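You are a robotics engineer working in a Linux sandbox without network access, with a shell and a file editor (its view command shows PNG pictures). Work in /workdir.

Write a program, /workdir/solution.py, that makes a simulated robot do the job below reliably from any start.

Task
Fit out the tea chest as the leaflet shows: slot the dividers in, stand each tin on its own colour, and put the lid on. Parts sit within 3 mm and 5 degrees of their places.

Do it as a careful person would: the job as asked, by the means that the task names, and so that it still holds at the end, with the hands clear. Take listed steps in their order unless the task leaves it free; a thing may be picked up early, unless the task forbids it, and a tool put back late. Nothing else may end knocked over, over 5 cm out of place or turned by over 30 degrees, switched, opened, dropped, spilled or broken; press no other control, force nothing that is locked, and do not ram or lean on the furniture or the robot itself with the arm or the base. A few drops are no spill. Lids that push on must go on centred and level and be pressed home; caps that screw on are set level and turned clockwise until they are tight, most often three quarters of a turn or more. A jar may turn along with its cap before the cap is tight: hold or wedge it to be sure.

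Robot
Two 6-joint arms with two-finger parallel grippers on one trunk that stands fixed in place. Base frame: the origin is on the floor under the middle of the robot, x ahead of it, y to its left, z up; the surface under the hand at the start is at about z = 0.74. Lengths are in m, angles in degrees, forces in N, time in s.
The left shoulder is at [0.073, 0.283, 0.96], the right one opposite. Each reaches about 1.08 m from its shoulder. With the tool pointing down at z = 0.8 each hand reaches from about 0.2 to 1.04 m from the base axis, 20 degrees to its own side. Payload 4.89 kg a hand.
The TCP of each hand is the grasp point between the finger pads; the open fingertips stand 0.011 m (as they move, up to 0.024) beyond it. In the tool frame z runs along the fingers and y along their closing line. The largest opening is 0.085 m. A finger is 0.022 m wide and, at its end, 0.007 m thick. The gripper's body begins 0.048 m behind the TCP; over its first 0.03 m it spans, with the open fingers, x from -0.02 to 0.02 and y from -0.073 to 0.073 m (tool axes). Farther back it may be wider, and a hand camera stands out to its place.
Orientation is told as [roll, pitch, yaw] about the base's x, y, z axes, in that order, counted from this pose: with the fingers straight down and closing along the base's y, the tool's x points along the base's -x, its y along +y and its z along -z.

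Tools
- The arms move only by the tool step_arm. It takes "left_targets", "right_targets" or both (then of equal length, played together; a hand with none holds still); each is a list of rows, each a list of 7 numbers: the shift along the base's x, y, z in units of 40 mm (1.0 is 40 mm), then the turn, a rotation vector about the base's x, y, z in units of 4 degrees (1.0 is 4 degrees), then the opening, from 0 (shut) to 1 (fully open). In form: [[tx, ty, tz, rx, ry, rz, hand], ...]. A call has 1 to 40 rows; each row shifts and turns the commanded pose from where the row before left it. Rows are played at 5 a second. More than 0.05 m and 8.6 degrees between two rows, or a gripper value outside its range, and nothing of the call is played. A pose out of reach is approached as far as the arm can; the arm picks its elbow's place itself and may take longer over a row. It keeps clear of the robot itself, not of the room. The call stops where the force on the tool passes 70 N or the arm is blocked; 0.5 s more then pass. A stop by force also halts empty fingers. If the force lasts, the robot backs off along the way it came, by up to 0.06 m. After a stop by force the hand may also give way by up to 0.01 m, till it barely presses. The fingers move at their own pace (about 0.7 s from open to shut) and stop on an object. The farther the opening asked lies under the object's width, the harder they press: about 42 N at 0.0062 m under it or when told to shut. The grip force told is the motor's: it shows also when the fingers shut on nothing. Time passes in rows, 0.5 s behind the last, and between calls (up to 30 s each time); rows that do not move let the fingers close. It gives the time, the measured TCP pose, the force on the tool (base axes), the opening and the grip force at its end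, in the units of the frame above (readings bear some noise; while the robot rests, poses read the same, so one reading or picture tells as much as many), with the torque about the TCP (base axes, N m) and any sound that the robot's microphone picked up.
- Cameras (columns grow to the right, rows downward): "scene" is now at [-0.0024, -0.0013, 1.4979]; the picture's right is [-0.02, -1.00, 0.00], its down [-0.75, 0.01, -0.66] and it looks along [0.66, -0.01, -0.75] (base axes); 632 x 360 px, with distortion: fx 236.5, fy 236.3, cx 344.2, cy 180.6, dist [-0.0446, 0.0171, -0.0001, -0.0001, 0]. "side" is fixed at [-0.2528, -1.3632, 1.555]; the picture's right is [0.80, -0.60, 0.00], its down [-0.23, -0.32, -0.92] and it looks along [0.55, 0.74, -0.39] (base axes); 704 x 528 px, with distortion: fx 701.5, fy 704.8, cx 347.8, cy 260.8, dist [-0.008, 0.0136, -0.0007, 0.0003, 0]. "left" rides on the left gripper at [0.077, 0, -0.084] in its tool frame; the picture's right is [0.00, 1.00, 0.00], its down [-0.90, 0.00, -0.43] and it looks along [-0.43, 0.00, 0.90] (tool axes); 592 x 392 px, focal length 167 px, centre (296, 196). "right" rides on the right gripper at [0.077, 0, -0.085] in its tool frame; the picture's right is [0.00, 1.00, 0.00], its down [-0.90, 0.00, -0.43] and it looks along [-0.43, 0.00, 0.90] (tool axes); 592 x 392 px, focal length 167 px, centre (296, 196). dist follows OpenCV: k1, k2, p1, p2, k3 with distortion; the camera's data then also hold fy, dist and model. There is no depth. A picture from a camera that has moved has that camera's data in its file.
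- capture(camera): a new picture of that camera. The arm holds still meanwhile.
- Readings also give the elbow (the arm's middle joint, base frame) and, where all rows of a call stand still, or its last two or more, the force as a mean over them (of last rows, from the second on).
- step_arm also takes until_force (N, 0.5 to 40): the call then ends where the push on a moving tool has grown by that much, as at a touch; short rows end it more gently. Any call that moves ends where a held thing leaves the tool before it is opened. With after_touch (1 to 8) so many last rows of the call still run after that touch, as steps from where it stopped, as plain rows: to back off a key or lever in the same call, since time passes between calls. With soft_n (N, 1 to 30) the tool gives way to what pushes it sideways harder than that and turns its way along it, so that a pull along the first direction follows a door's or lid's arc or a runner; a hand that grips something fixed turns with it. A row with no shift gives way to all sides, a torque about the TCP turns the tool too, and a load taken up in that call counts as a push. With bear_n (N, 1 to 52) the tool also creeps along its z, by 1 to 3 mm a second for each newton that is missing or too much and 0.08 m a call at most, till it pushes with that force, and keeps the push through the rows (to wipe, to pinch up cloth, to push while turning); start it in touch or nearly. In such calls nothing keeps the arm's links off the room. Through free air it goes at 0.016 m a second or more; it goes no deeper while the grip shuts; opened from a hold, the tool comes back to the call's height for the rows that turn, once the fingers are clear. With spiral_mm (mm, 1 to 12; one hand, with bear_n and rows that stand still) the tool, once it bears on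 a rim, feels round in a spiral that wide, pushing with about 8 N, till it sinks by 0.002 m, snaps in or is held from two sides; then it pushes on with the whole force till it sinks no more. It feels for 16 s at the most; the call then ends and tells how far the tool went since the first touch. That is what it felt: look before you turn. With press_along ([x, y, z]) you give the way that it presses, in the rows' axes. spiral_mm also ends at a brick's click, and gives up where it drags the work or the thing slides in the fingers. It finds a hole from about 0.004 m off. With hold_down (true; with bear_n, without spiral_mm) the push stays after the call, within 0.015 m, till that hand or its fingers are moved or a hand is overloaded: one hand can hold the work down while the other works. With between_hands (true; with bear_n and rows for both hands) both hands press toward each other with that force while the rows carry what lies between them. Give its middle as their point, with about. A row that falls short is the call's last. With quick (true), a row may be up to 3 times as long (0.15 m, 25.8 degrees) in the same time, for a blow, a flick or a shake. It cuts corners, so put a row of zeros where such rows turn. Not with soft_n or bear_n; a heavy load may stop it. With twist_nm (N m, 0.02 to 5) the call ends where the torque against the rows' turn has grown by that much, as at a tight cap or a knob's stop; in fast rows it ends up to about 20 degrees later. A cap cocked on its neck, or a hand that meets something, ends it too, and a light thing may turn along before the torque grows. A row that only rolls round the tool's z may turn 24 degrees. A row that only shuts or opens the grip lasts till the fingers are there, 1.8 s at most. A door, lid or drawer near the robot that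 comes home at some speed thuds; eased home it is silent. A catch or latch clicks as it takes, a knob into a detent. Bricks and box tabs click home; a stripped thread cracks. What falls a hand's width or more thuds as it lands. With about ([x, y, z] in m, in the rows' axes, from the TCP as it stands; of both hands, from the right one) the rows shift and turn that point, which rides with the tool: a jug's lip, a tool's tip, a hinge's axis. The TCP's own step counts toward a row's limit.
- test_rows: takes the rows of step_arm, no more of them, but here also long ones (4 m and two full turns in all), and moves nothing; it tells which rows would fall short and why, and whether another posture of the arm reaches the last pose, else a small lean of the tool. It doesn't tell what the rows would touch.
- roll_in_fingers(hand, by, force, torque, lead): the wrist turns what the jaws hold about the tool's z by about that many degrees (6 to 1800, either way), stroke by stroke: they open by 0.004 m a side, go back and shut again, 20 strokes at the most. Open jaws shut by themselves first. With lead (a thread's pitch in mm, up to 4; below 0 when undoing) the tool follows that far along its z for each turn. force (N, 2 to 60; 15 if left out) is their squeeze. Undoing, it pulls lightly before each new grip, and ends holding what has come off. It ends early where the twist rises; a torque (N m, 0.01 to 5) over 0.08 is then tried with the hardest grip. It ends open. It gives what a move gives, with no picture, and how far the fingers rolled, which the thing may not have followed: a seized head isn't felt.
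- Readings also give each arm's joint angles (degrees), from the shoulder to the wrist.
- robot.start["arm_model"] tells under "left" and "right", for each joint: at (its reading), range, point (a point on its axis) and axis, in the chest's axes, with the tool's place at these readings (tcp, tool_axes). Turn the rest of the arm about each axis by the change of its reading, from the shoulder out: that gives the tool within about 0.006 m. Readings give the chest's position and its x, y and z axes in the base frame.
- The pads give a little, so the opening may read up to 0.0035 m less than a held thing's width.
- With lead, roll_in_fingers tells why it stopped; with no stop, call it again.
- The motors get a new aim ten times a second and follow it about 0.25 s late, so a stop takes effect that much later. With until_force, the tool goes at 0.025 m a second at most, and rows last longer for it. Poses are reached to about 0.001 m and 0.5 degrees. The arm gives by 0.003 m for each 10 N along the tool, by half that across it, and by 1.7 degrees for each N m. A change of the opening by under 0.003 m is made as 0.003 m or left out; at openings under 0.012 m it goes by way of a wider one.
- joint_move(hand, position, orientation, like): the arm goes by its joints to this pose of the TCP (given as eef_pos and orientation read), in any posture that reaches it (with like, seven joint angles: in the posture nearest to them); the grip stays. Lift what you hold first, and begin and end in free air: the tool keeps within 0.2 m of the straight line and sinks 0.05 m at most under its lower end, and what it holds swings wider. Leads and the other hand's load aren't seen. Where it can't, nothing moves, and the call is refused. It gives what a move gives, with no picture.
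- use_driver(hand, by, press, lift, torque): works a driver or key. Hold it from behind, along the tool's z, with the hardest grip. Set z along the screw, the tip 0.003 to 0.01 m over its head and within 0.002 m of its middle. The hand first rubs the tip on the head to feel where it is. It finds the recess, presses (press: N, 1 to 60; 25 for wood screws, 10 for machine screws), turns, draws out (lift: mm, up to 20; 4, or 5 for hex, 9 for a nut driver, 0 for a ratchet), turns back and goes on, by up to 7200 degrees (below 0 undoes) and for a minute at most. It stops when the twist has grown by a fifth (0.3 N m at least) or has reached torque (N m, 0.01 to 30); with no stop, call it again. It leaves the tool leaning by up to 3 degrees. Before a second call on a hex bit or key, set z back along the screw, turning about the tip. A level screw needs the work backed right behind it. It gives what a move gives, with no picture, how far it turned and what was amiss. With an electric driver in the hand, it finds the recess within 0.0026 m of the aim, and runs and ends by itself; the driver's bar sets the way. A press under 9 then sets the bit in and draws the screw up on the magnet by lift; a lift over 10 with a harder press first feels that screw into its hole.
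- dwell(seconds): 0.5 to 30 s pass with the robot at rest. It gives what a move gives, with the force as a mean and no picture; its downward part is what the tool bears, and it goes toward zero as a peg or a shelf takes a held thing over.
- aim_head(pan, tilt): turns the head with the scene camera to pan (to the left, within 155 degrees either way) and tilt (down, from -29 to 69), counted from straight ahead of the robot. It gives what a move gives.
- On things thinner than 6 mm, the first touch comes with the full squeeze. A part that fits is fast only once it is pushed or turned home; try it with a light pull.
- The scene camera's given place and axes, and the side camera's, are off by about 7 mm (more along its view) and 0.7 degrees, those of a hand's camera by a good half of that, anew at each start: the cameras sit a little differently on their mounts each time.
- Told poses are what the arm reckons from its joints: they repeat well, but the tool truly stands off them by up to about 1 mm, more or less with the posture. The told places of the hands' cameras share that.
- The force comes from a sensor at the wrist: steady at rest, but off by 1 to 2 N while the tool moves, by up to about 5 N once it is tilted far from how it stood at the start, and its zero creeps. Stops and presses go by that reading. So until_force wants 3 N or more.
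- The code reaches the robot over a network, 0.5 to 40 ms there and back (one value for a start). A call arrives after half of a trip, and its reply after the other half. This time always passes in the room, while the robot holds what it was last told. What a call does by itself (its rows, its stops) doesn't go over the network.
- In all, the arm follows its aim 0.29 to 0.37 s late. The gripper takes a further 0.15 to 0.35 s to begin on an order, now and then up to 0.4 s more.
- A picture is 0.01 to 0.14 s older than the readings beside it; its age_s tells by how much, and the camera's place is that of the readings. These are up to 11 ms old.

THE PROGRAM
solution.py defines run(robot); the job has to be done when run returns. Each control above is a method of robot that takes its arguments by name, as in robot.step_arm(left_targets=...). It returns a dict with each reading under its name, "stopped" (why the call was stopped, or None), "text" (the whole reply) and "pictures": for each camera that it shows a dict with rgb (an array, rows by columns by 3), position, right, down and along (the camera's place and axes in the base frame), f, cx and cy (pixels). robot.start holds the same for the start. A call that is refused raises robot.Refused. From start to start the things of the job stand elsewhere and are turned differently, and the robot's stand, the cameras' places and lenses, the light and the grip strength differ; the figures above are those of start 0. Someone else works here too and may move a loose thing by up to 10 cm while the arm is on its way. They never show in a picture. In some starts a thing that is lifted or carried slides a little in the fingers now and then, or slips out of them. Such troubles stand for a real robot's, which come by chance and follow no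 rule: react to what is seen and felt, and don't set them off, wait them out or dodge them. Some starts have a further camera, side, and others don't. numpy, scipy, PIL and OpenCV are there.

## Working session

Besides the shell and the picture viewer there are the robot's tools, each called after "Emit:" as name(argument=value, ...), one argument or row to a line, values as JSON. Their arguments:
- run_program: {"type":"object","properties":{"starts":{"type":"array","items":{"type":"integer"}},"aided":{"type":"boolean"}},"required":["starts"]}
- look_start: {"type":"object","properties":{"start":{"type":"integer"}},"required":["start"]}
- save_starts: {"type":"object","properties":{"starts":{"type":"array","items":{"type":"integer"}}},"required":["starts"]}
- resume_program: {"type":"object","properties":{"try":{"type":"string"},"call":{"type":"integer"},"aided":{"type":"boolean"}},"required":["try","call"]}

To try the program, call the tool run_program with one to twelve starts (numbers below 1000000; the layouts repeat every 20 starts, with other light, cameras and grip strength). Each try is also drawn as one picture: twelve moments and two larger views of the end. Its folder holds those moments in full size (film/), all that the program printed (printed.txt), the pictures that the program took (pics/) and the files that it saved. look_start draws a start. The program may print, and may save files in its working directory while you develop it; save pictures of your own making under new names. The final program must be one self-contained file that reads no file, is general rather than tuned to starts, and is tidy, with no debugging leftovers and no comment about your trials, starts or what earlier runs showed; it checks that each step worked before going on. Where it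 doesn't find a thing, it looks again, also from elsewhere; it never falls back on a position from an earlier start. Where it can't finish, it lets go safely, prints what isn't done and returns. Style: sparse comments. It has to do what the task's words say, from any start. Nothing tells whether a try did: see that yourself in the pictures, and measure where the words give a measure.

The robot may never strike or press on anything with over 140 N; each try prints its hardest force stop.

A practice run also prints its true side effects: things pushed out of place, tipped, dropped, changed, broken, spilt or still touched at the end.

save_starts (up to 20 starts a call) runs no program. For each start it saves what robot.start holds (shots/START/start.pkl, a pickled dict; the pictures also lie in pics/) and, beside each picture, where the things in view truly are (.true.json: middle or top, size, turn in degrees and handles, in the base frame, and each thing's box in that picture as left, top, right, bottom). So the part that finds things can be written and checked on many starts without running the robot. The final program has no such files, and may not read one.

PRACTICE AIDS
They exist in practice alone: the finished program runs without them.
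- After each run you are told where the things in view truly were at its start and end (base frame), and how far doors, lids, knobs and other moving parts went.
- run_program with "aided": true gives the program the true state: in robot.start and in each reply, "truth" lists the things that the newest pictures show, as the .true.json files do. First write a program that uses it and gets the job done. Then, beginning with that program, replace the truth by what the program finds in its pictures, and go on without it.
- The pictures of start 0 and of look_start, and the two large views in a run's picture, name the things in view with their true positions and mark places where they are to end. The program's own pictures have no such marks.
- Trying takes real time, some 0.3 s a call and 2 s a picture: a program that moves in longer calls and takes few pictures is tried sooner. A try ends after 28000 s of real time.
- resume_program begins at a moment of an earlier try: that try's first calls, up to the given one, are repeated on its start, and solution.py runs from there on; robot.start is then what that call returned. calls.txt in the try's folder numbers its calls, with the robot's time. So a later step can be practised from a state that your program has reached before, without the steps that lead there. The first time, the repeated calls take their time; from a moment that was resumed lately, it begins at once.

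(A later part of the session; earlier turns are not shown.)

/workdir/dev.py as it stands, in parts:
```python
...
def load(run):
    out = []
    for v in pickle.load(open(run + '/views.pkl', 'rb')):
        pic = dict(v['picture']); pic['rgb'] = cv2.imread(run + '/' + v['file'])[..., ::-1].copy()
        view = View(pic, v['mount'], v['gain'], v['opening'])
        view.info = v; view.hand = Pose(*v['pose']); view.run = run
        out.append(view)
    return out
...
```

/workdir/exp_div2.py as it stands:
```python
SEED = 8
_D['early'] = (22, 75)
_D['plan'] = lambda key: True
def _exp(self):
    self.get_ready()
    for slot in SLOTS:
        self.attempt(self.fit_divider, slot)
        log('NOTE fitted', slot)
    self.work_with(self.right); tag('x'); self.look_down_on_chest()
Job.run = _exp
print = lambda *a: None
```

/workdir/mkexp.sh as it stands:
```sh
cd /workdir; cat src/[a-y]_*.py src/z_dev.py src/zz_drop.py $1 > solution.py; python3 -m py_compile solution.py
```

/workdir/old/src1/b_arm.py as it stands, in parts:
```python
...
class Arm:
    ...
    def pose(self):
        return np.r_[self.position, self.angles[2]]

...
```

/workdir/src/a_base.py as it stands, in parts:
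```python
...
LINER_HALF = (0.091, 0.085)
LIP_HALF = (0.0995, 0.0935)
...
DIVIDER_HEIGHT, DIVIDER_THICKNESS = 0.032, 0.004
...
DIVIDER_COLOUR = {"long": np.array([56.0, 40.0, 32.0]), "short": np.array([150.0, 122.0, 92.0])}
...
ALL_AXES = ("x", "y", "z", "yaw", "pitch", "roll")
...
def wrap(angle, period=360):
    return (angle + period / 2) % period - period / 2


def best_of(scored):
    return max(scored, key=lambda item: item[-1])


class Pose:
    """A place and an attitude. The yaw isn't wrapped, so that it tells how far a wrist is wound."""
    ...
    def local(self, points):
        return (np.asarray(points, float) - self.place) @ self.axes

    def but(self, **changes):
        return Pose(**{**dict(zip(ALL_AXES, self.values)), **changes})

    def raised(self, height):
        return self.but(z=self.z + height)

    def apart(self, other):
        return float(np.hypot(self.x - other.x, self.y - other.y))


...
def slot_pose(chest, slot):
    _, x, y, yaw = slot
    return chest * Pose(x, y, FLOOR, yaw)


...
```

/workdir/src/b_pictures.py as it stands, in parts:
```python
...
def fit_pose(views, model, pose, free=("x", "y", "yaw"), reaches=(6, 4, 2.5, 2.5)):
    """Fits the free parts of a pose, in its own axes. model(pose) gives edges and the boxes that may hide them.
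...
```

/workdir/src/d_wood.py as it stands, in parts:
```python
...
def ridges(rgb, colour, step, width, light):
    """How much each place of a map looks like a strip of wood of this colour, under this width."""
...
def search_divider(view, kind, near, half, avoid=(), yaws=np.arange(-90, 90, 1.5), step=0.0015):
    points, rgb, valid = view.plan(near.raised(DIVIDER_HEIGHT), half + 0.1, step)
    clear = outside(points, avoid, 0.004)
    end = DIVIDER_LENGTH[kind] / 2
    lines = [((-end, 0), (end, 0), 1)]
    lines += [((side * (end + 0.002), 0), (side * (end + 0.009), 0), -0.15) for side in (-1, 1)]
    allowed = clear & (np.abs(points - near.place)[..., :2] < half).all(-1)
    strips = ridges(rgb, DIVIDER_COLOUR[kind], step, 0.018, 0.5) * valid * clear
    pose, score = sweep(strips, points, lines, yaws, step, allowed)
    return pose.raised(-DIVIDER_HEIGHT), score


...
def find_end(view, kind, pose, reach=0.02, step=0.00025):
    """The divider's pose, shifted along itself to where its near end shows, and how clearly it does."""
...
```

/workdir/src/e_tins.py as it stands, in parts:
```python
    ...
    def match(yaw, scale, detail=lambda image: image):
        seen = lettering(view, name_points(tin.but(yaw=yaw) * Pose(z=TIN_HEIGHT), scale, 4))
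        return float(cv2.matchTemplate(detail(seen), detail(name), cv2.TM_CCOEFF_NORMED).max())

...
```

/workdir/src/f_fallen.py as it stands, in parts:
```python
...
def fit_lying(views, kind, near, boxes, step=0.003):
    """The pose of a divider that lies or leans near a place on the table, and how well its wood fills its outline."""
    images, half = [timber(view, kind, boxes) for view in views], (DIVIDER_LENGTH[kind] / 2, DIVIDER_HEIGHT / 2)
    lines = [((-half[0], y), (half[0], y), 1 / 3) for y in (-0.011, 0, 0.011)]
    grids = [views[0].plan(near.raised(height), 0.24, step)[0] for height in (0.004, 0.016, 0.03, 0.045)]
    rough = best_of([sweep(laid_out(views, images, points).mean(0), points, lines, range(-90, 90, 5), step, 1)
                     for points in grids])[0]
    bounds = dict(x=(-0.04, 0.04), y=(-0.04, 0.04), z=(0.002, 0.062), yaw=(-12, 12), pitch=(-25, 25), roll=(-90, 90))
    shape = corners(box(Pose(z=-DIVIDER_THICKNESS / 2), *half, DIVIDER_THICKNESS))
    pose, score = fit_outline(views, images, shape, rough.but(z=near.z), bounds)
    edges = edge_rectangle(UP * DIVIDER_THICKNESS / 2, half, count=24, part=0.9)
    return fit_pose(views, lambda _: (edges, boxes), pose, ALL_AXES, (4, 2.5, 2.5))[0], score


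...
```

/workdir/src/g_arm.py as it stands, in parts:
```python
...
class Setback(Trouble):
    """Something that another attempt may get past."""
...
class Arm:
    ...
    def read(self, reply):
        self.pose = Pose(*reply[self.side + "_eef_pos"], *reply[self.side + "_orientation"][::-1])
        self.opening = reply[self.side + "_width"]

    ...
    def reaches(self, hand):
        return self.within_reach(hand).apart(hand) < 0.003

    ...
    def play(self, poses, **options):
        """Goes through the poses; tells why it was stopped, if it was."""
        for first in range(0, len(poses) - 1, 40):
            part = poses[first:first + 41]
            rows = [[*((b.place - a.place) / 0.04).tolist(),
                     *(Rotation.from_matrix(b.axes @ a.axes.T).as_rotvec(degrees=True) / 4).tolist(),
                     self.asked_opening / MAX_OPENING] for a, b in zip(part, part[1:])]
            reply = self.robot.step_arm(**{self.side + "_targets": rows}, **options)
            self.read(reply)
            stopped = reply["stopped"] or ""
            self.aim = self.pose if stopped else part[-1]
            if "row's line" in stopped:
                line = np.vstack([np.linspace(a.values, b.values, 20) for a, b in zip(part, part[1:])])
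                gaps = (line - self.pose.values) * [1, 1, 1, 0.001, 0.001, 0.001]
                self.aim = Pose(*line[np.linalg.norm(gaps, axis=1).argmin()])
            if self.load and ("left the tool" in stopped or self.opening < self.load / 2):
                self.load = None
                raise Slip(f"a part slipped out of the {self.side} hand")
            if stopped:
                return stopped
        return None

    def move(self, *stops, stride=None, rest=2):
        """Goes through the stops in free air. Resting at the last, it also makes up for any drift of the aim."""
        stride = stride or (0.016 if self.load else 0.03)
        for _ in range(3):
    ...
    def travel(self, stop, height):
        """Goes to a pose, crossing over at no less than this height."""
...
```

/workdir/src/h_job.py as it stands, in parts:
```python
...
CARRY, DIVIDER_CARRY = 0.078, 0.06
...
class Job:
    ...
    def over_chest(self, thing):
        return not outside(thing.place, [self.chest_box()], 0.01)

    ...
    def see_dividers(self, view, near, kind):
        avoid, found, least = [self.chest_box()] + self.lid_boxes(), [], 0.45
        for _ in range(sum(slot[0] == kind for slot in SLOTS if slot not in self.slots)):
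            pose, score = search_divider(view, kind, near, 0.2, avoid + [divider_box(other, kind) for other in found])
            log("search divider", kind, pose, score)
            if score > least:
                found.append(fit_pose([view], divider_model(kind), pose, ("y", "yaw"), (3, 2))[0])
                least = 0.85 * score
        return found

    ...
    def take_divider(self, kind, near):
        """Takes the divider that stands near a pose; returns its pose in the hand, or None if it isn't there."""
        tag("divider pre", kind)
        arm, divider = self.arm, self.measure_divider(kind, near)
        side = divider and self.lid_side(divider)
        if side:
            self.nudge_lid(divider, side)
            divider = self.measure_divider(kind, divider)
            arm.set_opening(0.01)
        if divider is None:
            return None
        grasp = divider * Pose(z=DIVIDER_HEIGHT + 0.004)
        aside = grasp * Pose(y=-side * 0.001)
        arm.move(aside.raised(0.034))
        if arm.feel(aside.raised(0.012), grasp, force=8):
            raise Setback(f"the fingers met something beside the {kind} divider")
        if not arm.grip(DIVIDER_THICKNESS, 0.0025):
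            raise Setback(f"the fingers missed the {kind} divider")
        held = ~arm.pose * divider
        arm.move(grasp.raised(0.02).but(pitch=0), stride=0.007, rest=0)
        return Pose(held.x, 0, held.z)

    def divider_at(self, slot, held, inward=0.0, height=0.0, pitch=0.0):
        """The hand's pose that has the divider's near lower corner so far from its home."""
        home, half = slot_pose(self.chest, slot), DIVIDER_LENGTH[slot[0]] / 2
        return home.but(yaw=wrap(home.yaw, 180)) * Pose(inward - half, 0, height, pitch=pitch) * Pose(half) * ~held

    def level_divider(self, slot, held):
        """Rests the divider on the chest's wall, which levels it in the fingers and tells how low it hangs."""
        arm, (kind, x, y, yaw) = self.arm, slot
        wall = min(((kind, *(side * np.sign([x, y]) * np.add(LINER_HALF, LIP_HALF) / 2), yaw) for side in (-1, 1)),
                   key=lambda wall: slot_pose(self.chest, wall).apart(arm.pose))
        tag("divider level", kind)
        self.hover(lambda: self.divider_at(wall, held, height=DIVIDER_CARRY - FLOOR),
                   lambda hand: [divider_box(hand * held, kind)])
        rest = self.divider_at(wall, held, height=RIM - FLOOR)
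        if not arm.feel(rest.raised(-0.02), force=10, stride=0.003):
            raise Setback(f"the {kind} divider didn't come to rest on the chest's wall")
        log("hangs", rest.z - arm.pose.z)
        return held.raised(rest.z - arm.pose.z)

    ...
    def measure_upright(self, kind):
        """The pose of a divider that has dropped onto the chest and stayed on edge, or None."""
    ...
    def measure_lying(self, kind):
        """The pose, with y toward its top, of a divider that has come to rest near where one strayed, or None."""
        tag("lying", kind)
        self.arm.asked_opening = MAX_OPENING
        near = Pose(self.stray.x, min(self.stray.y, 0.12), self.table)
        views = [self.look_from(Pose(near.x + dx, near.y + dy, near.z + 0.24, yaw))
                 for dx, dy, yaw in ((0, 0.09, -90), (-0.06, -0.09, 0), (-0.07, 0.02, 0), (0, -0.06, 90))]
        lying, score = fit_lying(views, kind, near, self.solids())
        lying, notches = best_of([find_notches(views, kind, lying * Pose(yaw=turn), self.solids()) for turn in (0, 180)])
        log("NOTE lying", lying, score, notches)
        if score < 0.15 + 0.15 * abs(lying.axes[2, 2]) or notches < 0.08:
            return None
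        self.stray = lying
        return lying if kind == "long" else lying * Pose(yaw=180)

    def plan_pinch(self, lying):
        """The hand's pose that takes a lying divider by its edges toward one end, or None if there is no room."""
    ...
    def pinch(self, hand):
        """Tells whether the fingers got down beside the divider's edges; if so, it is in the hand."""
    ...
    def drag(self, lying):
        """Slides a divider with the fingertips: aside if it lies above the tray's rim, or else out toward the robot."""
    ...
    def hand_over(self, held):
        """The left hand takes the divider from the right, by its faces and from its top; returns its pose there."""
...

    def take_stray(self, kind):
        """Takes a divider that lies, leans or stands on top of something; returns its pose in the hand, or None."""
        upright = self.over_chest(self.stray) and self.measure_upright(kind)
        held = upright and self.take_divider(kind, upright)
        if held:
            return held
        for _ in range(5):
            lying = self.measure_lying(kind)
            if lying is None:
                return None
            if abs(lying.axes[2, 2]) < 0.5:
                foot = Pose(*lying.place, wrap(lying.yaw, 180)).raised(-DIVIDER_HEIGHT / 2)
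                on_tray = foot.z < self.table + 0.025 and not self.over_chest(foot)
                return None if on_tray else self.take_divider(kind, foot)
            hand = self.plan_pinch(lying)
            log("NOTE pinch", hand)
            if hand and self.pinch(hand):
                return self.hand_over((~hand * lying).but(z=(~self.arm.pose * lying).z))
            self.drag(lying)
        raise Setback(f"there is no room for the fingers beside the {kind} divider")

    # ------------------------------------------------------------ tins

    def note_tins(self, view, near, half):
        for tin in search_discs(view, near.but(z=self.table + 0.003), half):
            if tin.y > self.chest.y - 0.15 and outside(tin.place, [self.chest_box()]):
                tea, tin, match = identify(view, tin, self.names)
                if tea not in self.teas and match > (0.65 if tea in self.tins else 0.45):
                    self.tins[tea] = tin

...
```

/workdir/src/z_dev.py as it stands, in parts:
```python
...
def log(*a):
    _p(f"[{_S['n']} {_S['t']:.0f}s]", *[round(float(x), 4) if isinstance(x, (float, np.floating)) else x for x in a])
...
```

```bash
cd /workdir; python3 - <<'E'
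def rep(a,b,n=1):
    global s
    assert s.count(a)==n,(a,s.count(a))
    s=s.replace(a,b)
p='src/d_wood.py'; s=open(p).read()
rep("strips = ridges(rgb, DIVIDER_COLOUR[kind], step, 0.018, 0.5) * valid * clear","strips = np.where(valid, ridges(rgb, DIVIDER_COLOUR[kind], step, 0.018, 0.5), 0.3) * clear")
open(p,'w').write(s)
p='src/f_fallen.py'; s=open(p).read()
rep('''    return fit_pose(views, lambda _: (edges, boxes), pose, ALL_AXES, (4, 2.5, 2.5))[0], score
''','''    fits = [fit_pose(views, lambda _: (edges, boxes), pose.raised(change), ALL_AXES, (reach, 2.5, 2.5))
            for change in (0, -0.005, 0.005) for reach in (4, 6)]
    return best_of(fits)[0], score
''')
open(p,'w').write(s)
p='src/g_arm.py'; s=open(p).read()
rep('''            if stopped:
                return stopped
        return None
''','''            if stopped:
                return stopped
            if "out of reach" in reply["text"]:
                self.aim = self.pose
                raise Setback(f"the {self.side} arm doesn't reach that far")
        return None
''')
open(p,'w').write(s)
p='src/h_job.py'; s=open(p).read()
rep("[], 0.45\n","[], 0.5\n")
rep('''        if divider is None:
            return None
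        grasp = divider''','''        return divider and self.grip_divider(kind, divider, side)

    def grip_divider(self, kind, divider, side=0):
        arm, grasp = self.arm, divider''')
rep('''        arm.move(aside.raised(0.034))
''','''        arm.travel(aside.raised(0.034), aside.z + 0.034)
''')
rep('''        wall = min(((kind, *(side * np.sign([x, y]) * np.add(LINER_HALF, LIP_HALF) / 2), yaw) for side in (-1, 1)),
                   key=lambda wall: slot_pose(self.chest, wall).apart(arm.pose))
''','''        sides = [(kind, *(side * np.sign([x, y]) * np.add(LINER_HALF, LIP_HALF) / 2), yaw) for side in (-1, 1)]
        sides = [wall for wall in sides if arm.reaches(self.divider_at(wall, held, height=DIVIDER_CARRY))] or sides
        wall = min(sides, key=lambda wall: slot_pose(self.chest, wall).apart(arm.pose))
''')
rep("or notches < 0.08:","or notches < (0.2 if self.over_chest(lying) else 0.08):")
i=s.index('    def take_stray'); j=s.index('    # ------------------------------------------------------------ tins')
s=s[:i]+'''    def take_upright(self, kind, lying):
        """Takes a stray divider that is on edge, unless it stands on the tray as the others do."""
        if self.over_chest(self.stray):
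            divider = self.measure_upright(kind)
            self.arm.asked_opening = 0.014
            return divider and self.grip_divider(kind, divider)
        if lying is None or lying.z < self.table + 0.041:
            return None
        return self.take_divider(kind, Pose(*lying.place, wrap(lying.yaw, 180)).raised(-DIVIDER_HEIGHT / 2))

    def take_stray(self, kind):
        """Takes a divider that lies, leans or stands on top of something; returns its pose in the hand, or None."""
        for _ in range(5):
            lying = self.measure_lying(kind)
            if lying is None or abs(lying.axes[2, 2]) < 0.5:
                return self.take_upright(kind, lying)
            hand = self.plan_pinch(lying)
            log("NOTE pinch", hand)
            if hand and self.pinch(hand):
                return self.hand_over((~hand * lying).but(z=(~self.arm.pose * lying).z))
            self.drag(lying)
        raise Setback(f"there is no room for the fingers beside the {kind} divider")

'''+s[j:]
open(p,'w').write(s)
E
sed -n '/def take_divider/,/def divider_at/p' src/h_job.py; sed -i 's/SEED = 8/SEED = 9/' exp_div2.py; sh mkexp.sh exp_div2.py
```

```text
    def take_divider(self, kind, near):
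        """Takes the divider that stands near a pose; returns its pose in the hand, or None if it isn't there."""
        tag("divider pre", kind)
        arm, divider = self.arm, self.measure_divider(kind, near)
        side = divider and self.lid_side(divider)
        if side:
            self.nudge_lid(divider, side)
            divider = self.measure_divider(kind, divider)
            arm.set_opening(0.01)
        return divider and self.grip_divider(kind, divider, side)

    def grip_divider(self, kind, divider, side=0):
        arm, grasp = self.arm, divider * Pose(z=DIVIDER_HEIGHT + 0.004)
        aside = grasp * Pose(y=-side * 0.001)
        arm.travel(aside.raised(0.034), aside.z + 0.034)
        if arm.feel(aside.raised(0.012), grasp, force=8):
            raise Setback(f"the fingers met something beside the {kind} divider")
        if not arm.grip(DIVIDER_THICKNESS, 0.0025):
            raise Setback(f"the fingers missed the {kind} divider")
        held = ~arm.pose * divider
        arm.move(grasp.raised(0.02).but(pitch=0), stride=0.007, rest=0)
        return Pose(held.x, 0, held.z)

    def divider_at(self, slot, held, inward=0.0, height=0.0, pitch=0.0):
```

```bash
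cd /workdir; cat > t50.py <<'E'
from dev import *
import re
for run in sorted(glob.glob('runs/033_*')):
    vs=load(run)
    for l in open(run+'/log.txt'):
        m=re.match(r'\[(\d+) .*NOTE upright <(.*) \| (.*)> (.*)',l)
        if not m or float(m[4])<.45: continue
        V=[v for v in vs if v.info['n']<=int(m[1])][-3:]; kind=V[0].info['tag'][1]
        p=Pose(*[float(a)/1000 for a in m[2].split()],*map(float,m[3].split()))
        ts=[t for v in V for t in v.info['truth'] if kind+' div' in t['name']]; t=min(ts,key=lambda t:np.linalg.norm(t['centre']-p.place))
        if t['tilt']>45: continue
        q,c=find_end(V[1],kind,p)
        print(run[9:],kind,t['centre'][2],t['tilt'],'err %.1f'%(p.local(t['centre'])[0]*1000),'-> %.1f'%(q.local(t['centre'])[0]*1000),round(c,3))
E
python3 t50.py
```

```text
start0 long 0.784 6 err 7.7 -> 0.6 0.187
start0 short 0.787 9 err -1.9 -> -0.6 0.377
start0 short 0.764 0 err -12.3 -> 0.6 0.433
start10 long 0.782 12 err -0.6 -> 0.3 0.362
start12 long 0.799 0 err -0.8 -> -0.1 0.393
start12 short 0.764 0 err -14.4 -> 0.5 0.424
start12 short 0.764 0 err -14.5 -> 1.4 0.411
start12 short 0.786 9 err -1.8 -> -0.2 0.274
start15 long 0.799 0 err -0.2 -> -0.8 0.221
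start15 long 0.799 0 err -2.7 -> -0.6 0.189
start15 long 0.799 0 err -2.9 -> -2.0 0.196
start15 short 0.799 0 err 0.9 -> 1.3 0.242
start15 short 0.799 0 err 1.7 -> 2.0 0.22
start7 long 0.781 11 err -0.5 -> 0.6 0.083
start9 long 0.799 0 err 0.6 -> -0.3 0.305
start9 long 0.799 0 err 0.9 -> 0.3 0.269
```

```bash
cd /workdir && ls && wc -l src/* && cat mk.sh mkfinal.sh mkexp.sh && cat t50.py
```

```text
__pycache__
crop.py
dev.py
dig.py
dnote.py
drops.py
exp_all.py
exp_div.py
exp_div2.py
exp_survey.py
exp_topple.py
exp_up.py
fallen.py
lint.py
mk.sh
mkexp.sh
mkfinal.sh
mont.py
note.py
old
ov.py
pics
runs
shots
show_truth.py
solution.py
src
start0
t1.py
t10.py
t11.py
t12.py
t13.py
t14.py
t15.py
t16.py
t17.py
t18.py
t19.py
t2.py
t20.py
t21.py
t22.py
t23.py
t24.py
t25.py
t26.py
t27.py
t28.py
t29.py
t3.py
t30.py
t31.py
t32.py
t33.py
t34.py
t35.py
t36.py
t37.py
t38.py
t39.py
t4.py
t40.py
t41.py
t42.py
t43.py
t44.py
t45.py
t46.py
t47.py
t48.py
t49.py
t5.py
t50.py
t6.py
t7.py
t8.py
t9.py
t_div.py
t_tin.py
v
  166 src/a_base.py
  168 src/b_pictures.py
   84 src/c_chest.py
  112 src/d_wood.py
   82 src/e_tins.py
  178 src/f_fallen.py
  145 src/g_arm.py
  896 src/h_job.py
   82 src/z_dev.py
   42 src/zz_drop.py
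 1955 total
cd /workdir; cat src/[a-y]_*.py src/z_dev.py > solution.py; python3 -m py_compile solution.py
cd /workdir; cat src/[a-y]_*.py | grep -vE '^\s*(log|tag)\(' > solution.py; python3 -m py_compile solution.py
cd /workdir; cat src/[a-y]_*.py src/z_dev.py src/zz_drop.py $1 > solution.py; python3 -m py_compile solution.py
from dev import *
import re
for run in sorted(glob.glob('runs/033_*')):
    vs=load(run)
    for l in open(run+'/log.txt'):
        m=re.match(r'\[(\d+) .*NOTE upright <(.*) \| (.*)> (.*)',l)
        if not m or float(m[4])<.45: continue
        V=[v for v in vs if v.info['n']<=int(m[1])][-3:]; kind=V[0].info['tag'][1]
        p=Pose(*[float(a)/1000 for a in m[2].split()],*map(float,m[3].split()))
        ts=[t for v in V for t in v.info['truth'] if kind+' div' in t['name']]; t=min(ts,key=lambda t:np.linalg.norm(t['centre']-p.place))
        if t['tilt']>45: continue
        q,c=find_end(V[1],kind,p)
        print(run[9:],kind,t['centre'][2],t['tilt'],'err %.1f'%(p.local(t['centre'])[0]*1000),'-> %.1f'%(q.local(t['centre'])[0]*1000),round(c,3))
```

```bash
cd /workdir && cat src/h_job.py
```

```text
# ---------------------------------------------------------------- the job

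CARRY, DIVIDER_CARRY = 0.078, 0.06
FINGER_HALF_WIDTH, FINGER_THICKNESS, TIP_THICKNESS = 0.011, 0.013, 0.007
# The forearm passes left of the wrist, and a window sill stands out from the wall.
WRIST_TO_WALL = 0.238
MAX_YAW = 125
# The leaflet leans back from no less than this far behind the chest's middle.
LEAFLET_GAP = 0.175
PINCH_OPENING = 0.04
TIN_OPENING, CELL_OPENING, TIN_PLAY = 0.056, 0.052, 0.012


def finger_room(hand, opening, tins):
    if not tins:
        return 1.0
    level = np.abs(Pose(hand.x, hand.y, yaw=hand.yaw).local([tin.place for tin in tins]))
    along = np.maximum(level[:, 0] - FINGER_HALF_WIDTH - 0.0003 * abs(hand.pitch), 0)
    across = np.maximum(level[:, 1] - opening / 2 - FINGER_THICKNESS, 0)
    return np.hypot(along, across).min() - TIN_RADIUS


def agree(one, other, distance, angle):
    return one.apart(other) < distance and abs(wrap(one.yaw - other.yaw)) < angle


def turned_like(pose, other):
    """The pose, by half turns as near to the other's yaw as may be."""
    return pose.but(yaw=other.yaw + wrap(pose.yaw - other.yaw, 180))


class Job:
    def __init__(self, robot):
        self.robot = robot
        self.left, self.right = Arm(robot, "left"), Arm(robot, "right")
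        self.arm, self.wall = self.left, None
        self.chest = self.lid = self.lid_rest = None
        self.names, self.tins = {}, {}
        self.standing, self.stray = [], None
        self.slots, self.teas, self.closed = [], [], False

    # ------------------------------------------------------------ getting about

    @property
    def table(self):
        return self.arm.table

    def park(self, arm):
        arm.asked_opening = MAX_OPENING
        y = 0.3 if arm is self.left else -0.33
        arm.travel(Pose(0.47, y, self.table + 0.27), self.table + 0.16)

    def work_with(self, arm):
        if arm is not self.arm:
            self.park(self.arm)
        self.arm, self.chest = arm, self.chest.but(z=arm.table)

    def may_go(self, hand):
        return hand.world(WRIST)[1] <= self.wall - WRIST_TO_WALL and self.arm.reaches(hand.raised(0.04))

    def look_from(self, eye):
        hand = self.arm.within_reach(eye_at(eye))
        if self.arm is self.left and self.wall:
            hand = hand.but(y=hand.y - max(hand.world(WRIST)[1] + WRIST_TO_WALL - self.wall, 0))
        self.arm.travel(hand, min(hand.z, self.table + 0.12))
        return self.arm.look()

    def find_wall(self):
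        """How far to the left the wall stands; without one in sight, how far the view is clear."""
        for x in (0.55, 0.48):
            wall, clearness = search_wall(self.look_from(Pose(x, 0.3, self.table + 0.33)), self.table)
            log("wall", wall, clearness)
            if clearness > 0.04:
                return wall
        return WALL_RANGE[1]

    def withdraw(self):
        """Sets what the hand holds back where it was taken, and rises clear of everything."""
        arm = self.arm
        if arm.load:
            arm.travel(arm.taken_at.raised(0.05), arm.taken_at.z + CARRY)
            arm.feel(arm.taken_at.raised(-0.01), force=6)
        if not arm.asked_opening:
            arm.set_opening(arm.opening + 0.01)
        arm.move(arm.within_reach(arm.aim.but(z=max(arm.aim.z, self.table + 0.14))), stride=0.02, rest=0)

    # ------------------------------------------------------------ the chest

    def chest_box(self):
        return box(self.chest, *CHEST_HALF, RIM)

    def over_chest(self, thing):
        return not outside(thing.place, [self.chest_box()], 0.01)

    def see_chest(self, view, others=(), slack=0.0):
        """Whether the view shows the chest; notes its pose, unless that has changed by less than the slack."""
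        pose, support = fit_pose([view], chest_model(self.slots, self.teas, others), self.chest)
        log("chest", pose, support)
        if support > 0.6 and not agree(pose, self.chest, slack, slack * 500):
            self.chest = pose
        return support > 0.6

    def head_views(self):
        yield View(self.robot.start["pictures"]["scene"])
        for pan in (0, 25, -25):
            self.robot.aim_head(pan=pan, tilt=50)
            yield View(self.robot.capture(camera="scene")["pictures"]["scene"])

    def spot_chest(self):
        for view in self.head_views():
            self.chest, score = search_chest(view, Pose(0.62, 0, self.table), 0.3)
            if score > 0.6:
                return
        raise Trouble("the chest isn't to be seen")

    def find_chest(self):
        tag("find chest")
        for dx, dy, height in ((-0.07, 0, 0.26), (-0.12, 0, 0.36), (0, 0.1, 0.32), (0, -0.1, 0.32)):
            view = self.look_from(Pose(self.chest.x + dx, self.chest.y + dy, self.table + height))
            pose, score = search_chest(view, self.chest, 0.16, self.teas)
            log("NOTE search chest", pose, score)
            if score > 0.6:
                self.chest = pose
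                if self.see_chest(view):
                    return
        raise Setback("the chest isn't to be seen")

    def hover(self, place, load=lambda hand: (), slack=0.0):
        """Brings the hand to place(), a pose that follows the chest, and makes sure of the chest from there."""
        for found in (False, True):
            self.arm.travel(self.arm.within_reach(place()), place().z)
            view = self.arm.look()
            if self.see_chest(view, load(self.arm.pose), slack) or found:
                return view
            self.find_chest()

    def look_down_on_chest(self):
        return self.hover(lambda: eye_at(self.chest.but(yaw=wrap(self.chest.yaw, 90)) * Pose(-0.01, 0, 0.24)))

    def calibrate(self):
        """Finds how the hand's camera sits, from five views of the empty chest."""
        tag("calib")
        views, chests = [], []
        for back, height, yaw, pitch in ((0.06, 0.22, 0, 0), (0.06, 0.18, 70, 0), (0, 0.22, 0, 15),
                                         (0.06, 0.18, -70, 0), (0.11, 0.15, 0, -22)):
            view = self.look_from(self.chest.but(yaw=yaw) * Pose(-back, 0, height, pitch=pitch))
            view.remount(np.zeros(6))
            chest, score = search_chest(view, self.chest, 0.14)
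            if score < 0.6:
                self.find_chest()
                raise Setback("the chest wasn't where it had been seen")
            self.chest = chest
            views.append(view)
            chests.append(fit_pose([view], chest_model(), chest, ("x", "y", "z", "yaw"))[0])
        mount, chest, support = calibrate(views, chests)
        log("mount", mount, chest, support)
        if support < 0.8:
            raise Setback("the views of the chest don't agree")
        self.arm.mount, self.arm.gain, self.arm.table = mount, white_balance(views, chest), chest.z
        self.chest = chest
        self.names = self.names or read_patches(views, chest)

    # ------------------------------------------------------------ dividers

    def right_views(self):
        for x, dy, height in ((0.53, -0.25, 0.28), (0.63, -0.25, 0.3), (0.45, -0.1, 0.3), (0.55, -0.4, 0.3)):
            self.arm.asked_opening = MAX_OPENING
            eye = Pose(x, self.chest.y + dy, self.table + height)
            yield self.look_from(eye), Pose(x + 0.08, eye.y, self.table + TRAY_FLOOR)

    def see_lid(self, view, near, avoid=()):
        pose, score = search_lid(view, near, 0.2, avoid)
        pose, support = fit_pose([view], lid_model, pose)
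        log("lid", pose, score, support)
        if score > 0.35 and support > 0.5:
            self.lid = pose
        return score > 0.35 and support > 0.5

    def lid_boxes(self):
        return [box(self.lid, *LID_HALF, LID_HEIGHT)] if self.lid else []

    def see_dividers(self, view, near, kind):
        avoid, found, least = [self.chest_box()] + self.lid_boxes(), [], 0.5
        for _ in range(sum(slot[0] == kind for slot in SLOTS if slot not in self.slots)):
            pose, score = search_divider(view, kind, near, 0.2, avoid + [divider_box(other, kind) for other in found])
            log("search divider", kind, pose, score)
            if score > least:
                found.append(fit_pose([view], divider_model(kind), pose, ("y", "yaw"), (3, 2))[0])
                least = 0.85 * score
        return found

    def find_divider(self, kind):
        """The standing divider of this kind that is nearest to the chest; notes where the others stand."""
        tag("find divider", kind)
        for view, near in self.right_views():
            self.see_lid(view, near, [self.chest_box()])
            seen = {wood: self.see_dividers(view, near, wood) for wood in DIVIDER_LENGTH}
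            if seen[kind]:
                nearest = min(seen[kind], key=self.chest.apart)
                self.standing = [divider_box(pose, wood) for wood in seen for pose in seen[wood] if pose is not nearest]
                return nearest
        raise Setback(f"no {kind} divider is to be seen")

    def measure_divider(self, kind, divider):
        self.arm.asked_opening = 0.014
        for _ in range(3):
            self.arm.travel(divider.raised(0.075), self.table + 0.11)
            view = self.arm.look()
            fits = [fit_pose([view], divider_model(kind, anywhere), divider, ("y", "yaw"))
                    for anywhere in (False, True)]
            divider, support = fits[0] if fits[0][1] > 0.45 else best_of(fits)
            shifted, clearness = find_end(view, kind, divider)
            log("divider", shifted, support, clearness)
            if support < 0.45 or (clearness < 0.025 and not self.stray) or kind_of(view, divider) != kind:
                break
            divider = shifted if clearness > 0.06 or shifted.apart(divider) < 0.005 else divider
            if divider.apart(self.arm.pose) < 0.012:
                return divider
        return None

    def lid_side(self, divider):
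        """1 or -1 if the lid is close to the divider's left or right, else 0."""
        if self.lid is None:
            return 0
        frame = divider.local(self.lid.world(edge_rectangle(0 * UP, LID_HALF, count=100, part=1)[:, :3]))
        gap = min(frame[np.abs(frame[:, 0]) < 0.015, 1], key=abs, default=1.0)
        log("gap", gap)
        return np.sign(gap) if abs(gap) < 0.025 else 0

    def nudge_lid(self, divider, side):
        """Slides the lid aside with a fingertip, to make room for the finger next to the divider."""
        arm = self.arm
        arm.asked_opening = 0.004
        start = divider.but(z=self.lid.z + LID_HEIGHT - 0.004 + tip_depth(0.004))
        arm.move(start.raised(0.008))
        if not arm.feel(start, force=6):
            arm.feel(start * Pose(y=side * (0.0205 - 0.002 - TIP_THICKNESS)), force=8, stride=0.002)
        arm.move(start.raised(0.002), stride=0.004, rest=0)

    def take_divider(self, kind, near):
        """Takes the divider that stands near a pose; returns its pose in the hand, or None if it isn't there."""
        tag("divider pre", kind)
        arm, divider = self.arm, self.measure_divider(kind, near)
        side = divider and self.lid_side(divider)
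        if side:
            self.nudge_lid(divider, side)
            divider = self.measure_divider(kind, divider)
            arm.set_opening(0.01)
        return divider and self.grip_divider(kind, divider, side)

    def grip_divider(self, kind, divider, side=0):
        arm, grasp = self.arm, divider * Pose(z=DIVIDER_HEIGHT + 0.004)
        aside = grasp * Pose(y=-side * 0.001)
        arm.travel(aside.raised(0.034), aside.z + 0.034)
        if arm.feel(aside.raised(0.012), grasp, force=8):
            raise Setback(f"the fingers met something beside the {kind} divider")
        if not arm.grip(DIVIDER_THICKNESS, 0.0025):
            raise Setback(f"the fingers missed the {kind} divider")
        held = ~arm.pose * divider
        arm.move(grasp.raised(0.02).but(pitch=0), stride=0.007, rest=0)
        return Pose(held.x, 0, held.z)

    def divider_at(self, slot, held, inward=0.0, height=0.0, pitch=0.0):
        """The hand's pose that has the divider's near lower corner so far from its home."""
        home, half = slot_pose(self.chest, slot), DIVIDER_LENGTH[slot[0]] / 2
        return home.but(yaw=wrap(home.yaw, 180)) * Pose(inward - half, 0, height, pitch=pitch) * Pose(half) * ~held

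    def level_divider(self, slot, held):
        """Rests the divider on the chest's wall, which levels it in the fingers and tells how low it hangs."""
        arm, (kind, x, y, yaw) = self.arm, slot
        sides = [(kind, *(side * np.sign([x, y]) * np.add(LINER_HALF, LIP_HALF) / 2), yaw) for side in (-1, 1)]
        sides = [wall for wall in sides if arm.reaches(self.divider_at(wall, held, height=DIVIDER_CARRY))] or sides
        wall = min(sides, key=lambda wall: slot_pose(self.chest, wall).apart(arm.pose))
        tag("divider level", kind)
        self.hover(lambda: self.divider_at(wall, held, height=DIVIDER_CARRY - FLOOR),
                   lambda hand: [divider_box(hand * held, kind)])
        rest = self.divider_at(wall, held, height=RIM - FLOOR)
        if not arm.feel(rest.raised(-0.02), force=10, stride=0.003):
            raise Setback(f"the {kind} divider didn't come to rest on the chest's wall")
        log("hangs", rest.z - arm.pose.z)
        return held.raised(rest.z - arm.pose.z)

    def ease_home(self, home):
        """Jiggles a divider that has caught at a crossing; tells whether it is home."""
        arm = self.arm
        for x, y in ((-1, 0), (1, 0), (0, -1), (0, 1)):
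            log("short of home", arm.pose.z - home.z)
            if not 0.0025 < arm.pose.z - home.z < 0.02:
                break
            aside = home * Pose(0.0012 * x, 0.0012 * y)
            arm.move(aside.but(z=arm.pose.z + 0.005), stride=0.004, rest=1)
            arm.feel(aside.raised(0.008), home.raised(-0.005), force=12, stride=0.002)
        return arm.pose.z - home.z <= 0.0025

    def insert_divider(self, slot, held):
        """The near end goes in first; the far end is then drawn back over the rim till it drops into its slot."""
        arm, kind, depth = self.arm, slot[0], RIM - FLOOR
        for _ in range(3):
            held = self.level_divider(slot, held)
            tag("divider hover", kind)
            arm.move(arm.aim.raised(0.012), stride=0.008, rest=0)
            view = self.hover(lambda: self.divider_at(slot, held, -0.018, depth + 0.012),
                              lambda hand: [divider_box(hand * held, kind)], 0.0015)
            seen, clearness = find_end(view, kind, arm.pose * held, 0.014)
            log("in hand", ~arm.pose * seen, held, clearness)
            if clearness > 0.06:
                held = ~arm.pose * seen
            arm.move(self.divider_at(slot, held, 0.0015, depth + 0.005, -3), stride=0.012)
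            way = ((0.0015, depth - 0.005, -3), (0.0015, depth - 0.005, -1), (-0.0005, depth - 0.0052, -0.7),
                   (-0.002, depth - 0.0055, -0.5), (0, depth - 0.008), (0, depth - 0.018), (0, -0.005))
< truncated lines 311-576 >
...f.arm.grip(2 * TIN_RADIUS - 0.001, 0.004):
            raise Setback(f"the fingers missed the {tea} tin")

    def release_tin(self, tea, release):
        """Lowers the held tin to the floor of its cell and lets go; returns the hand's pose there."""
        arm = self.arm
        arm.feel(release.raised(0.002), force=5, stride=0.005)
        if arm.pose.z - release.z > 0.02:
            raise Setback(f"the {tea} tin doesn't go into its cell")
        arm.move(release.but(z=arm.pose.z + 0.001))
        arm.feel(arm.aim.raised(-0.012), force=4, stride=0.002)
        log("short of home", arm.pose.z - release.z)
        released = arm.pose.but(z=release.z)
        arm.set_opening(CELL_OPENING)
        arm.move(arm.aim.raised(0.03), stride=0.015, rest=0)
        return released

    def move_tin(self, tea):
        """Takes the tin from where it stands to its cell; returns the pose in which the hand let go."""
        arm, (tin, above) = self.arm, self.find_tin(tea)
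        grasp, spin = self.plan_grip(tea, tin)
        tag("tin pre", tea)
        arm.travel(grasp.raised(0.032), self.table + 0.105)
        view = arm.look()
        again = self.see_tin(view, tea, tin, 0.11)
        if again is None or not agree(again, tin, 0.006, 5):
            if again:
                self.tins[tea] = again
            raise Setback(f"the {tea} tin has been moved")
        grip = ~tin * grasp
        tin = fit_pose([above, view], tin_model, tin, ("x", "y", "z"), (3, 2, 2))[0]
        log("tin joint", tin)
        self.grip_tin(tea, tin * grip)
        held = (~arm.pose * tin).but(y=0)
        turn = tin.yaw + spin - self.chest.yaw

        def release():
            return Pose(*arm.lead) * cell_pose(self.chest, tea) * Pose(yaw=turn) * ~held

        tag("tin hover", tea)
        self.hover(lambda: release().raised(CARRY - FLOOR), lambda hand: tin_boxes(hand * held), 0.002)
        arm.move(release().raised(0.066))
        return self.release_tin(tea, release())

    def stand_tin(self, tea):
        """Stands the tin in its cell, then takes it again just as it was let go till it is in the middle."""
        self.teas = [other for other in self.teas if other != tea]
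        hand = self.move_tin(tea)
        self.teas.append(tea)
        self.tins[tea] = cell_pose(self.chest, tea)
        for limit, trust in ((0.0016, 0.4), (0.0016, 0), (0.002, 0), (0.0024, 0)):
            tag("tin check", tea)
            view, cell = self.look_down_on_chest(), cell_pose(self.chest, tea)
            tin = self.see_tin(view, tea, cell, 0.012)
            log("check", tea, tin and (~cell * tin).but(yaw=wrap(tin.yaw - cell.yaw)))
            if tin and agree(tin, cell, 0.0035, 2):
                self.arm.lead += trust * (cell.place - tin.place)
            if tin and agree(tin, cell, limit, limit * 1600):
                return
            if tin is None or not agree(tin, cell, 0.005, 10):
                break
            self.arm.travel(hand.raised(0.03), self.table + 0.105)
            self.grip_tin(tea, hand)
            held = ~self.arm.pose * tin.but(yaw=cell.yaw + wrap(tin.yaw - cell.yaw))
            self.arm.move(hand.raised(0.004), stride=0.004, rest=0)
            hand = self.release_tin(tea, cell * ~held)
        self.tins[tea] = tin or cell
        raise Setback(f"the {tea} tin isn't in the middle of its cell")

    def misplaced_tins(self):
        tag("tin audit")
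        view, misplaced = self.look_down_on_chest(), []
        for tea in TEAS:
            cell = cell_pose(self.chest, tea)
            tin = self.see_tin(view, tea, cell, 0.012)
            log("audit", tea, tin and (~cell * tin).but(yaw=wrap(tin.yaw - cell.yaw)))
            if tin is None or not agree(tin, cell, 0.0026, 4.5):
                self.tins[tea] = tin or cell
                misplaced.append(tea)
        return misplaced

    # ------------------------------------------------------------ a tin that has fallen

    def measure_fallen(self, tea, near):
        tag("fallen", tea)
        self.arm.asked_opening = MAX_OPENING
        around = ((-0.06, -0.06, 0), (0.02, -0.09, 0), (0.08, 0.04, -90), (0, 0, -90), (-0.08, 0.05, -90))
        views = [self.look_from(Pose(min(near.x + dx, 0.76), near.y + dy, self.table + 0.21, yaw))
                 for dx, dy, yaw in around]
        self.note_tins(views[3], near, 0.13)
        tin, score = fit_fallen(views, tea, self.chest, near)
        ends = [(end, band_shows(views, end)) for end in (tin, tin * Pose(roll=180))]
        log("NOTE fallen", tin, score, ends[0][1], ends[1][1])
        if score < 0.25 and best_of(ends)[1] < 5:
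            raise Setback(f"the {tea} tin isn't to be seen")
        self.tins[tea] = Pose(tin.x, tin.y, self.table + 0.003)
        return best_of(ends)[0]

    def plan_turn(self, tin, room):
        """How to take a fallen tin and set it down on bare table: the hand's two poses and the width in between."""
        floor = self.floor_box()
        boxes = self.solids() + [floor, self.leaflet_box(tin)]
        boxes += [part for other in self.tins_beside(tin) for part in tin_boxes(other)]
        plans = []
        for grip, width in tin_grips():
            hand = Pose.of(tin.world(grip.place), tin.axes @ grip.axes, 0)
            low, high = PITCH_RANGE if tin.apart(room) < 0.05 and abs(hand.yaw + 90) < 30 else (-26, 26)
            if abs(hand.yaw) > MAX_YAW or abs(hand.roll) > 20 or not (low < hand.pitch < high and self.may_go(hand)):
                continue
            release, points = set_down(~grip, room), hand_points(width + TIN_PLAY)
            gap = min(clearance(hand.world(points), boxes), clearance(release.world(points), [floor]))
            merit = 60 * (release * ~grip).axes[2, 2] + 2e4 * min(gap, 0.005) + 1e3 * min(gap, 0.012)
            merit -= 800 * np.linalg.norm(grip.place) + 0.004 * (hand.pitch ** 2 + release.pitch ** 2) + abs(hand.roll)
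            plans.append((hand, release, width, gap, merit - abs(hand.yaw - release.yaw) / 30))
        if not plans or best_of(plans)[3] < -0.003:
            raise Trouble("there is no room for the fingers beside it")
        log("NOTE turn", *best_of(plans))
        return best_of(plans)[:3]

    def raise_tin(self, tea, near):
        """Carries a tin that lies or leans to bare table and turns it there till it stands; returns that place."""
        arm = self.arm
        tag("room")
        room, free = search_room(self.look_from(Pose(0.34, 0.12, self.table + 0.3)), self.table)
        log("NOTE room", room, free)
        if free < 0.04:
            raise Trouble("there is no bare table to turn it on")
        for _ in range(4):
            tin = self.measure_fallen(tea, near)
            if tin.apart(room) < 0.05 and tin.axes[2, 2] > 0.9:
                break
            hand, release, width = self.plan_turn(tin, room)
            arm.asked_opening = width + TIN_PLAY
            arm.travel(hand.raised(0.06), self.table + 0.15)
            if arm.feel(hand, force=7) and arm.pose.z - hand.z > 0.005:
                raise Setback(f"the fingers met something beside the {tea} tin")
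            if not arm.grip(width - 0.001, 0.005):
                raise Setback(f"the fingers missed the {tea} tin")
            self.tins[tea] = room
            height = max(hand.z + 0.05, self.table + 0.13)
            arm.move(hand.but(z=height), release.but(z=height), release.raised(0.015))
            arm.feel(release.raised(-0.01), force=5, stride=0.003)
            arm.set_opening(width + TIN_PLAY)
            arm.move(arm.aim.but(z=height), stride=0.015, rest=0)
            near = room.raised(TIN_RADIUS)
            if (release * ~hand * tin).axes[2, 2] > 0.9:
                break
        return room

    # ------------------------------------------------------------ the lid

    def find_lid(self):
        """Notes the lid's pose, be it on its tray or on the chest; returns a view from above it."""
        tag("find lid")
        for view, near in self.right_views():
            rough, score = best_of([search_lid(view, near, 0.2, [self.chest_box()]),
                                    search_lid(view, self.chest.raised(RIM), 0.2)])
            log("rough lid", rough, score)
            if score < 0.25:
                continue
            view = self.look_from(Pose(rough.x - 0.05, rough.y, rough.z + 0.26))
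            guesses = [search_lid(view, rough.but(z=self.table + level), 0.05)[0]
                       for level in (TRAY_FLOOR, 0.025, 0.045)]
            lid, support = measure_lid([view], guesses + [guess * Pose(yaw=90) for guess in guesses])
            log("lid", lid, support)
            if support > 0.7:
                self.lid = lid
                return view
        raise Setback("the lid isn't to be seen")

    def take_lid(self, above, goal):
        """Takes the lid by its knob, with the wrist's turn toward the goal shared out; returns its pose in the hand."""
        arm = self.arm
        grip = Pose(z=KNOB_TOP + 0.003, yaw=-wrap(goal.yaw - self.lid.yaw, 180) / 2 - self.lid.yaw)
        arm.asked_opening = 0.05
        tag("lid pre")
        arm.travel((self.lid * grip).raised(0.035), self.table + 0.15)
        lid, support = measure_lid([above, arm.look()], [self.lid])
        log("lid", lid, support)
        if support < 0.65:
            raise Setback("the lid has been moved")
        arm.move(lid * grip.raised(0.026), rest=1)
        if arm.feel(lid * grip, force=6):
            raise Setback("the fingers met something beside the knob")
        if not arm.grip(0.023, 0.006):
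            raise Setback("the fingers missed the knob")
        held = ~arm.pose * lid
        arm.move(arm.aim.raised(0.02), stride=0.007, rest=0)
        return held

    def lower_lid(self, hand, force):
        arm = self.arm
        arm.move(hand.raised(0.035), stride=0.01)
        arm.feel(hand.raised(-0.01), force=force, stride=0.003)
        log("short of home", arm.pose.z - hand.z)
        arm.set_opening(0.05)
        arm.move(arm.aim.raised(0.04), stride=0.015, rest=0)

    def lid_is_home(self):
        """Presses on the knob, whose height tells whether the lid is down all round."""
        arm, seat = self.arm, turned_like(self.chest, self.lid).raised(SHOULDER)
        log("check lid", ~seat * self.lid)
        if not agree(self.lid, seat, 0.003, 2):
            return False
        knob = Pose(self.lid.x, self.lid.y, seat.z + KNOB_TOP + tip_depth(0))
        arm.asked_opening = 0.004
        arm.move(knob.raised(0.025))
        arm.feel(knob.raised(-0.008), force=15, stride=0.003)
        high = arm.pose.z - knob.z
        log("NOTE knob", high)
        arm.move(knob.raised(0.05), rest=0)
        return abs(high) < 0.0025

    def put_lid_on(self):
        arm, above = self.arm, self.find_lid()
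        self.lid_rest = self.lid_rest or self.lid
        held = self.take_lid(above, self.chest)

        def seat():
            return turned_like(self.chest, arm.pose * held).raised(SHOULDER)

        tag("lid hover")
        for _ in range(3):
            view = self.hover(lambda: seat().but(z=self.table + CARRY) * ~held,
                              lambda hand: lid_walls(hand * held), 0.003)
            expected = arm.pose * held
            lid, support = measure_lid([view], [expected * Pose(yaw=turn) for turn in (0, -12, 12)])
            log("in hand", ~expected * lid, support)
            if support < 0.6:
                raise Setback("the lid isn't to be seen in the hand")
            held = ~arm.pose * lid
            if agree(lid, expected, 0.003, 2):
                break
        self.lower_lid(seat() * ~held, 20)
        tag("lid check")
        view = self.look_from(Pose(self.chest.x - 0.06, self.chest.y, self.table + 0.26))
        self.lid, support = measure_lid([view], [self.chest.raised(SHOULDER)])
        if support < 0.7 or not self.lid_is_home():
            raise Setback("the lid doesn't sit home")

    def close_chest(self):
        """After a mishap, the lid is laid back where it lay, so that the tins can be seen to first."""
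        self.work_with(self.right)
        if self.lid_rest:
            above = self.find_lid()
            if self.lid_is_home():
                return
            if self.lid.apart(self.lid_rest) > 0.05:
                held = self.take_lid(above, self.lid_rest)
                hand = turned_like(self.lid_rest, self.arm.pose * held) * ~held
                self.arm.travel(hand.raised(0.04), self.table + CARRY + 0.02 - held.z)
                self.lower_lid(hand, 6)
            self.stand_tins([])
            self.work_with(self.right)
        self.look_down_on_chest()
        self.put_lid_on()

    # ------------------------------------------------------------ all of it

    def attempt(self, step, *arguments):
        for _ in range(5):
            try:
                return step(*arguments)
            except Setback as setback:
                log("SETBACK", setback)
                print(f"Setback: {setback}.")
                last = setback
                self.withdraw()
        raise Trouble(last)

    def get_ready(self):
        self.left.move(self.left.aim.but(y=min(self.left.aim.y, 0.3)), rest=0)
        self.park(self.right)
        self.spot_chest()
        self.attempt(self.calibrate)
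        self.wall = self.attempt(self.find_wall)
        self.work_with(self.right)
        self.attempt(self.calibrate)

    def stand_tins(self, misplaced):
        self.work_with(self.left)
        self.attempt(self.look_down_on_chest)
        for _ in range(3):
            for tea in misplaced:
                try:
                    self.attempt(self.stand_tin, tea)
                except Trouble as trouble:
                    print(f"The {tea} tin has to wait: {trouble}.")
                    self.withdraw()
            misplaced = self.attempt(self.misplaced_tins)
            if not misplaced:
                return
        self.teas = [tea for tea in self.teas if tea not in misplaced]
        raise Trouble("not all tins stay in their places")

    def run(self):
        self.get_ready()
        for slot in SLOTS:
            self.attempt(self.fit_divider, slot)
        self.stand_tins(list(TEAS))
        self.attempt(self.close_chest)
        self.closed = True
        self.park(self.right)

    def give_up(self, reason):
        left_over = [f"a {slot[0]} divider" for slot in SLOTS if slot not in self.slots]
        left_over += [f"the {tea} tin" for tea in TEAS if tea not in self.teas] + ["the lid"] * (not self.closed)
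        print(f"Stopped: {reason}. Not in place: {', '.join(left_over) or 'nothing'}.")
        try:
            self.withdraw()
            self.park(self.arm)
        except (Trouble, self.robot.Refused) as trouble:
            print(f"The hand isn't clear: {trouble}.")


def run(robot):
    job = Job(robot)
    try:
        job.run()
    except (Trouble, robot.Refused) as trouble:
        job.give_up(trouble)
```

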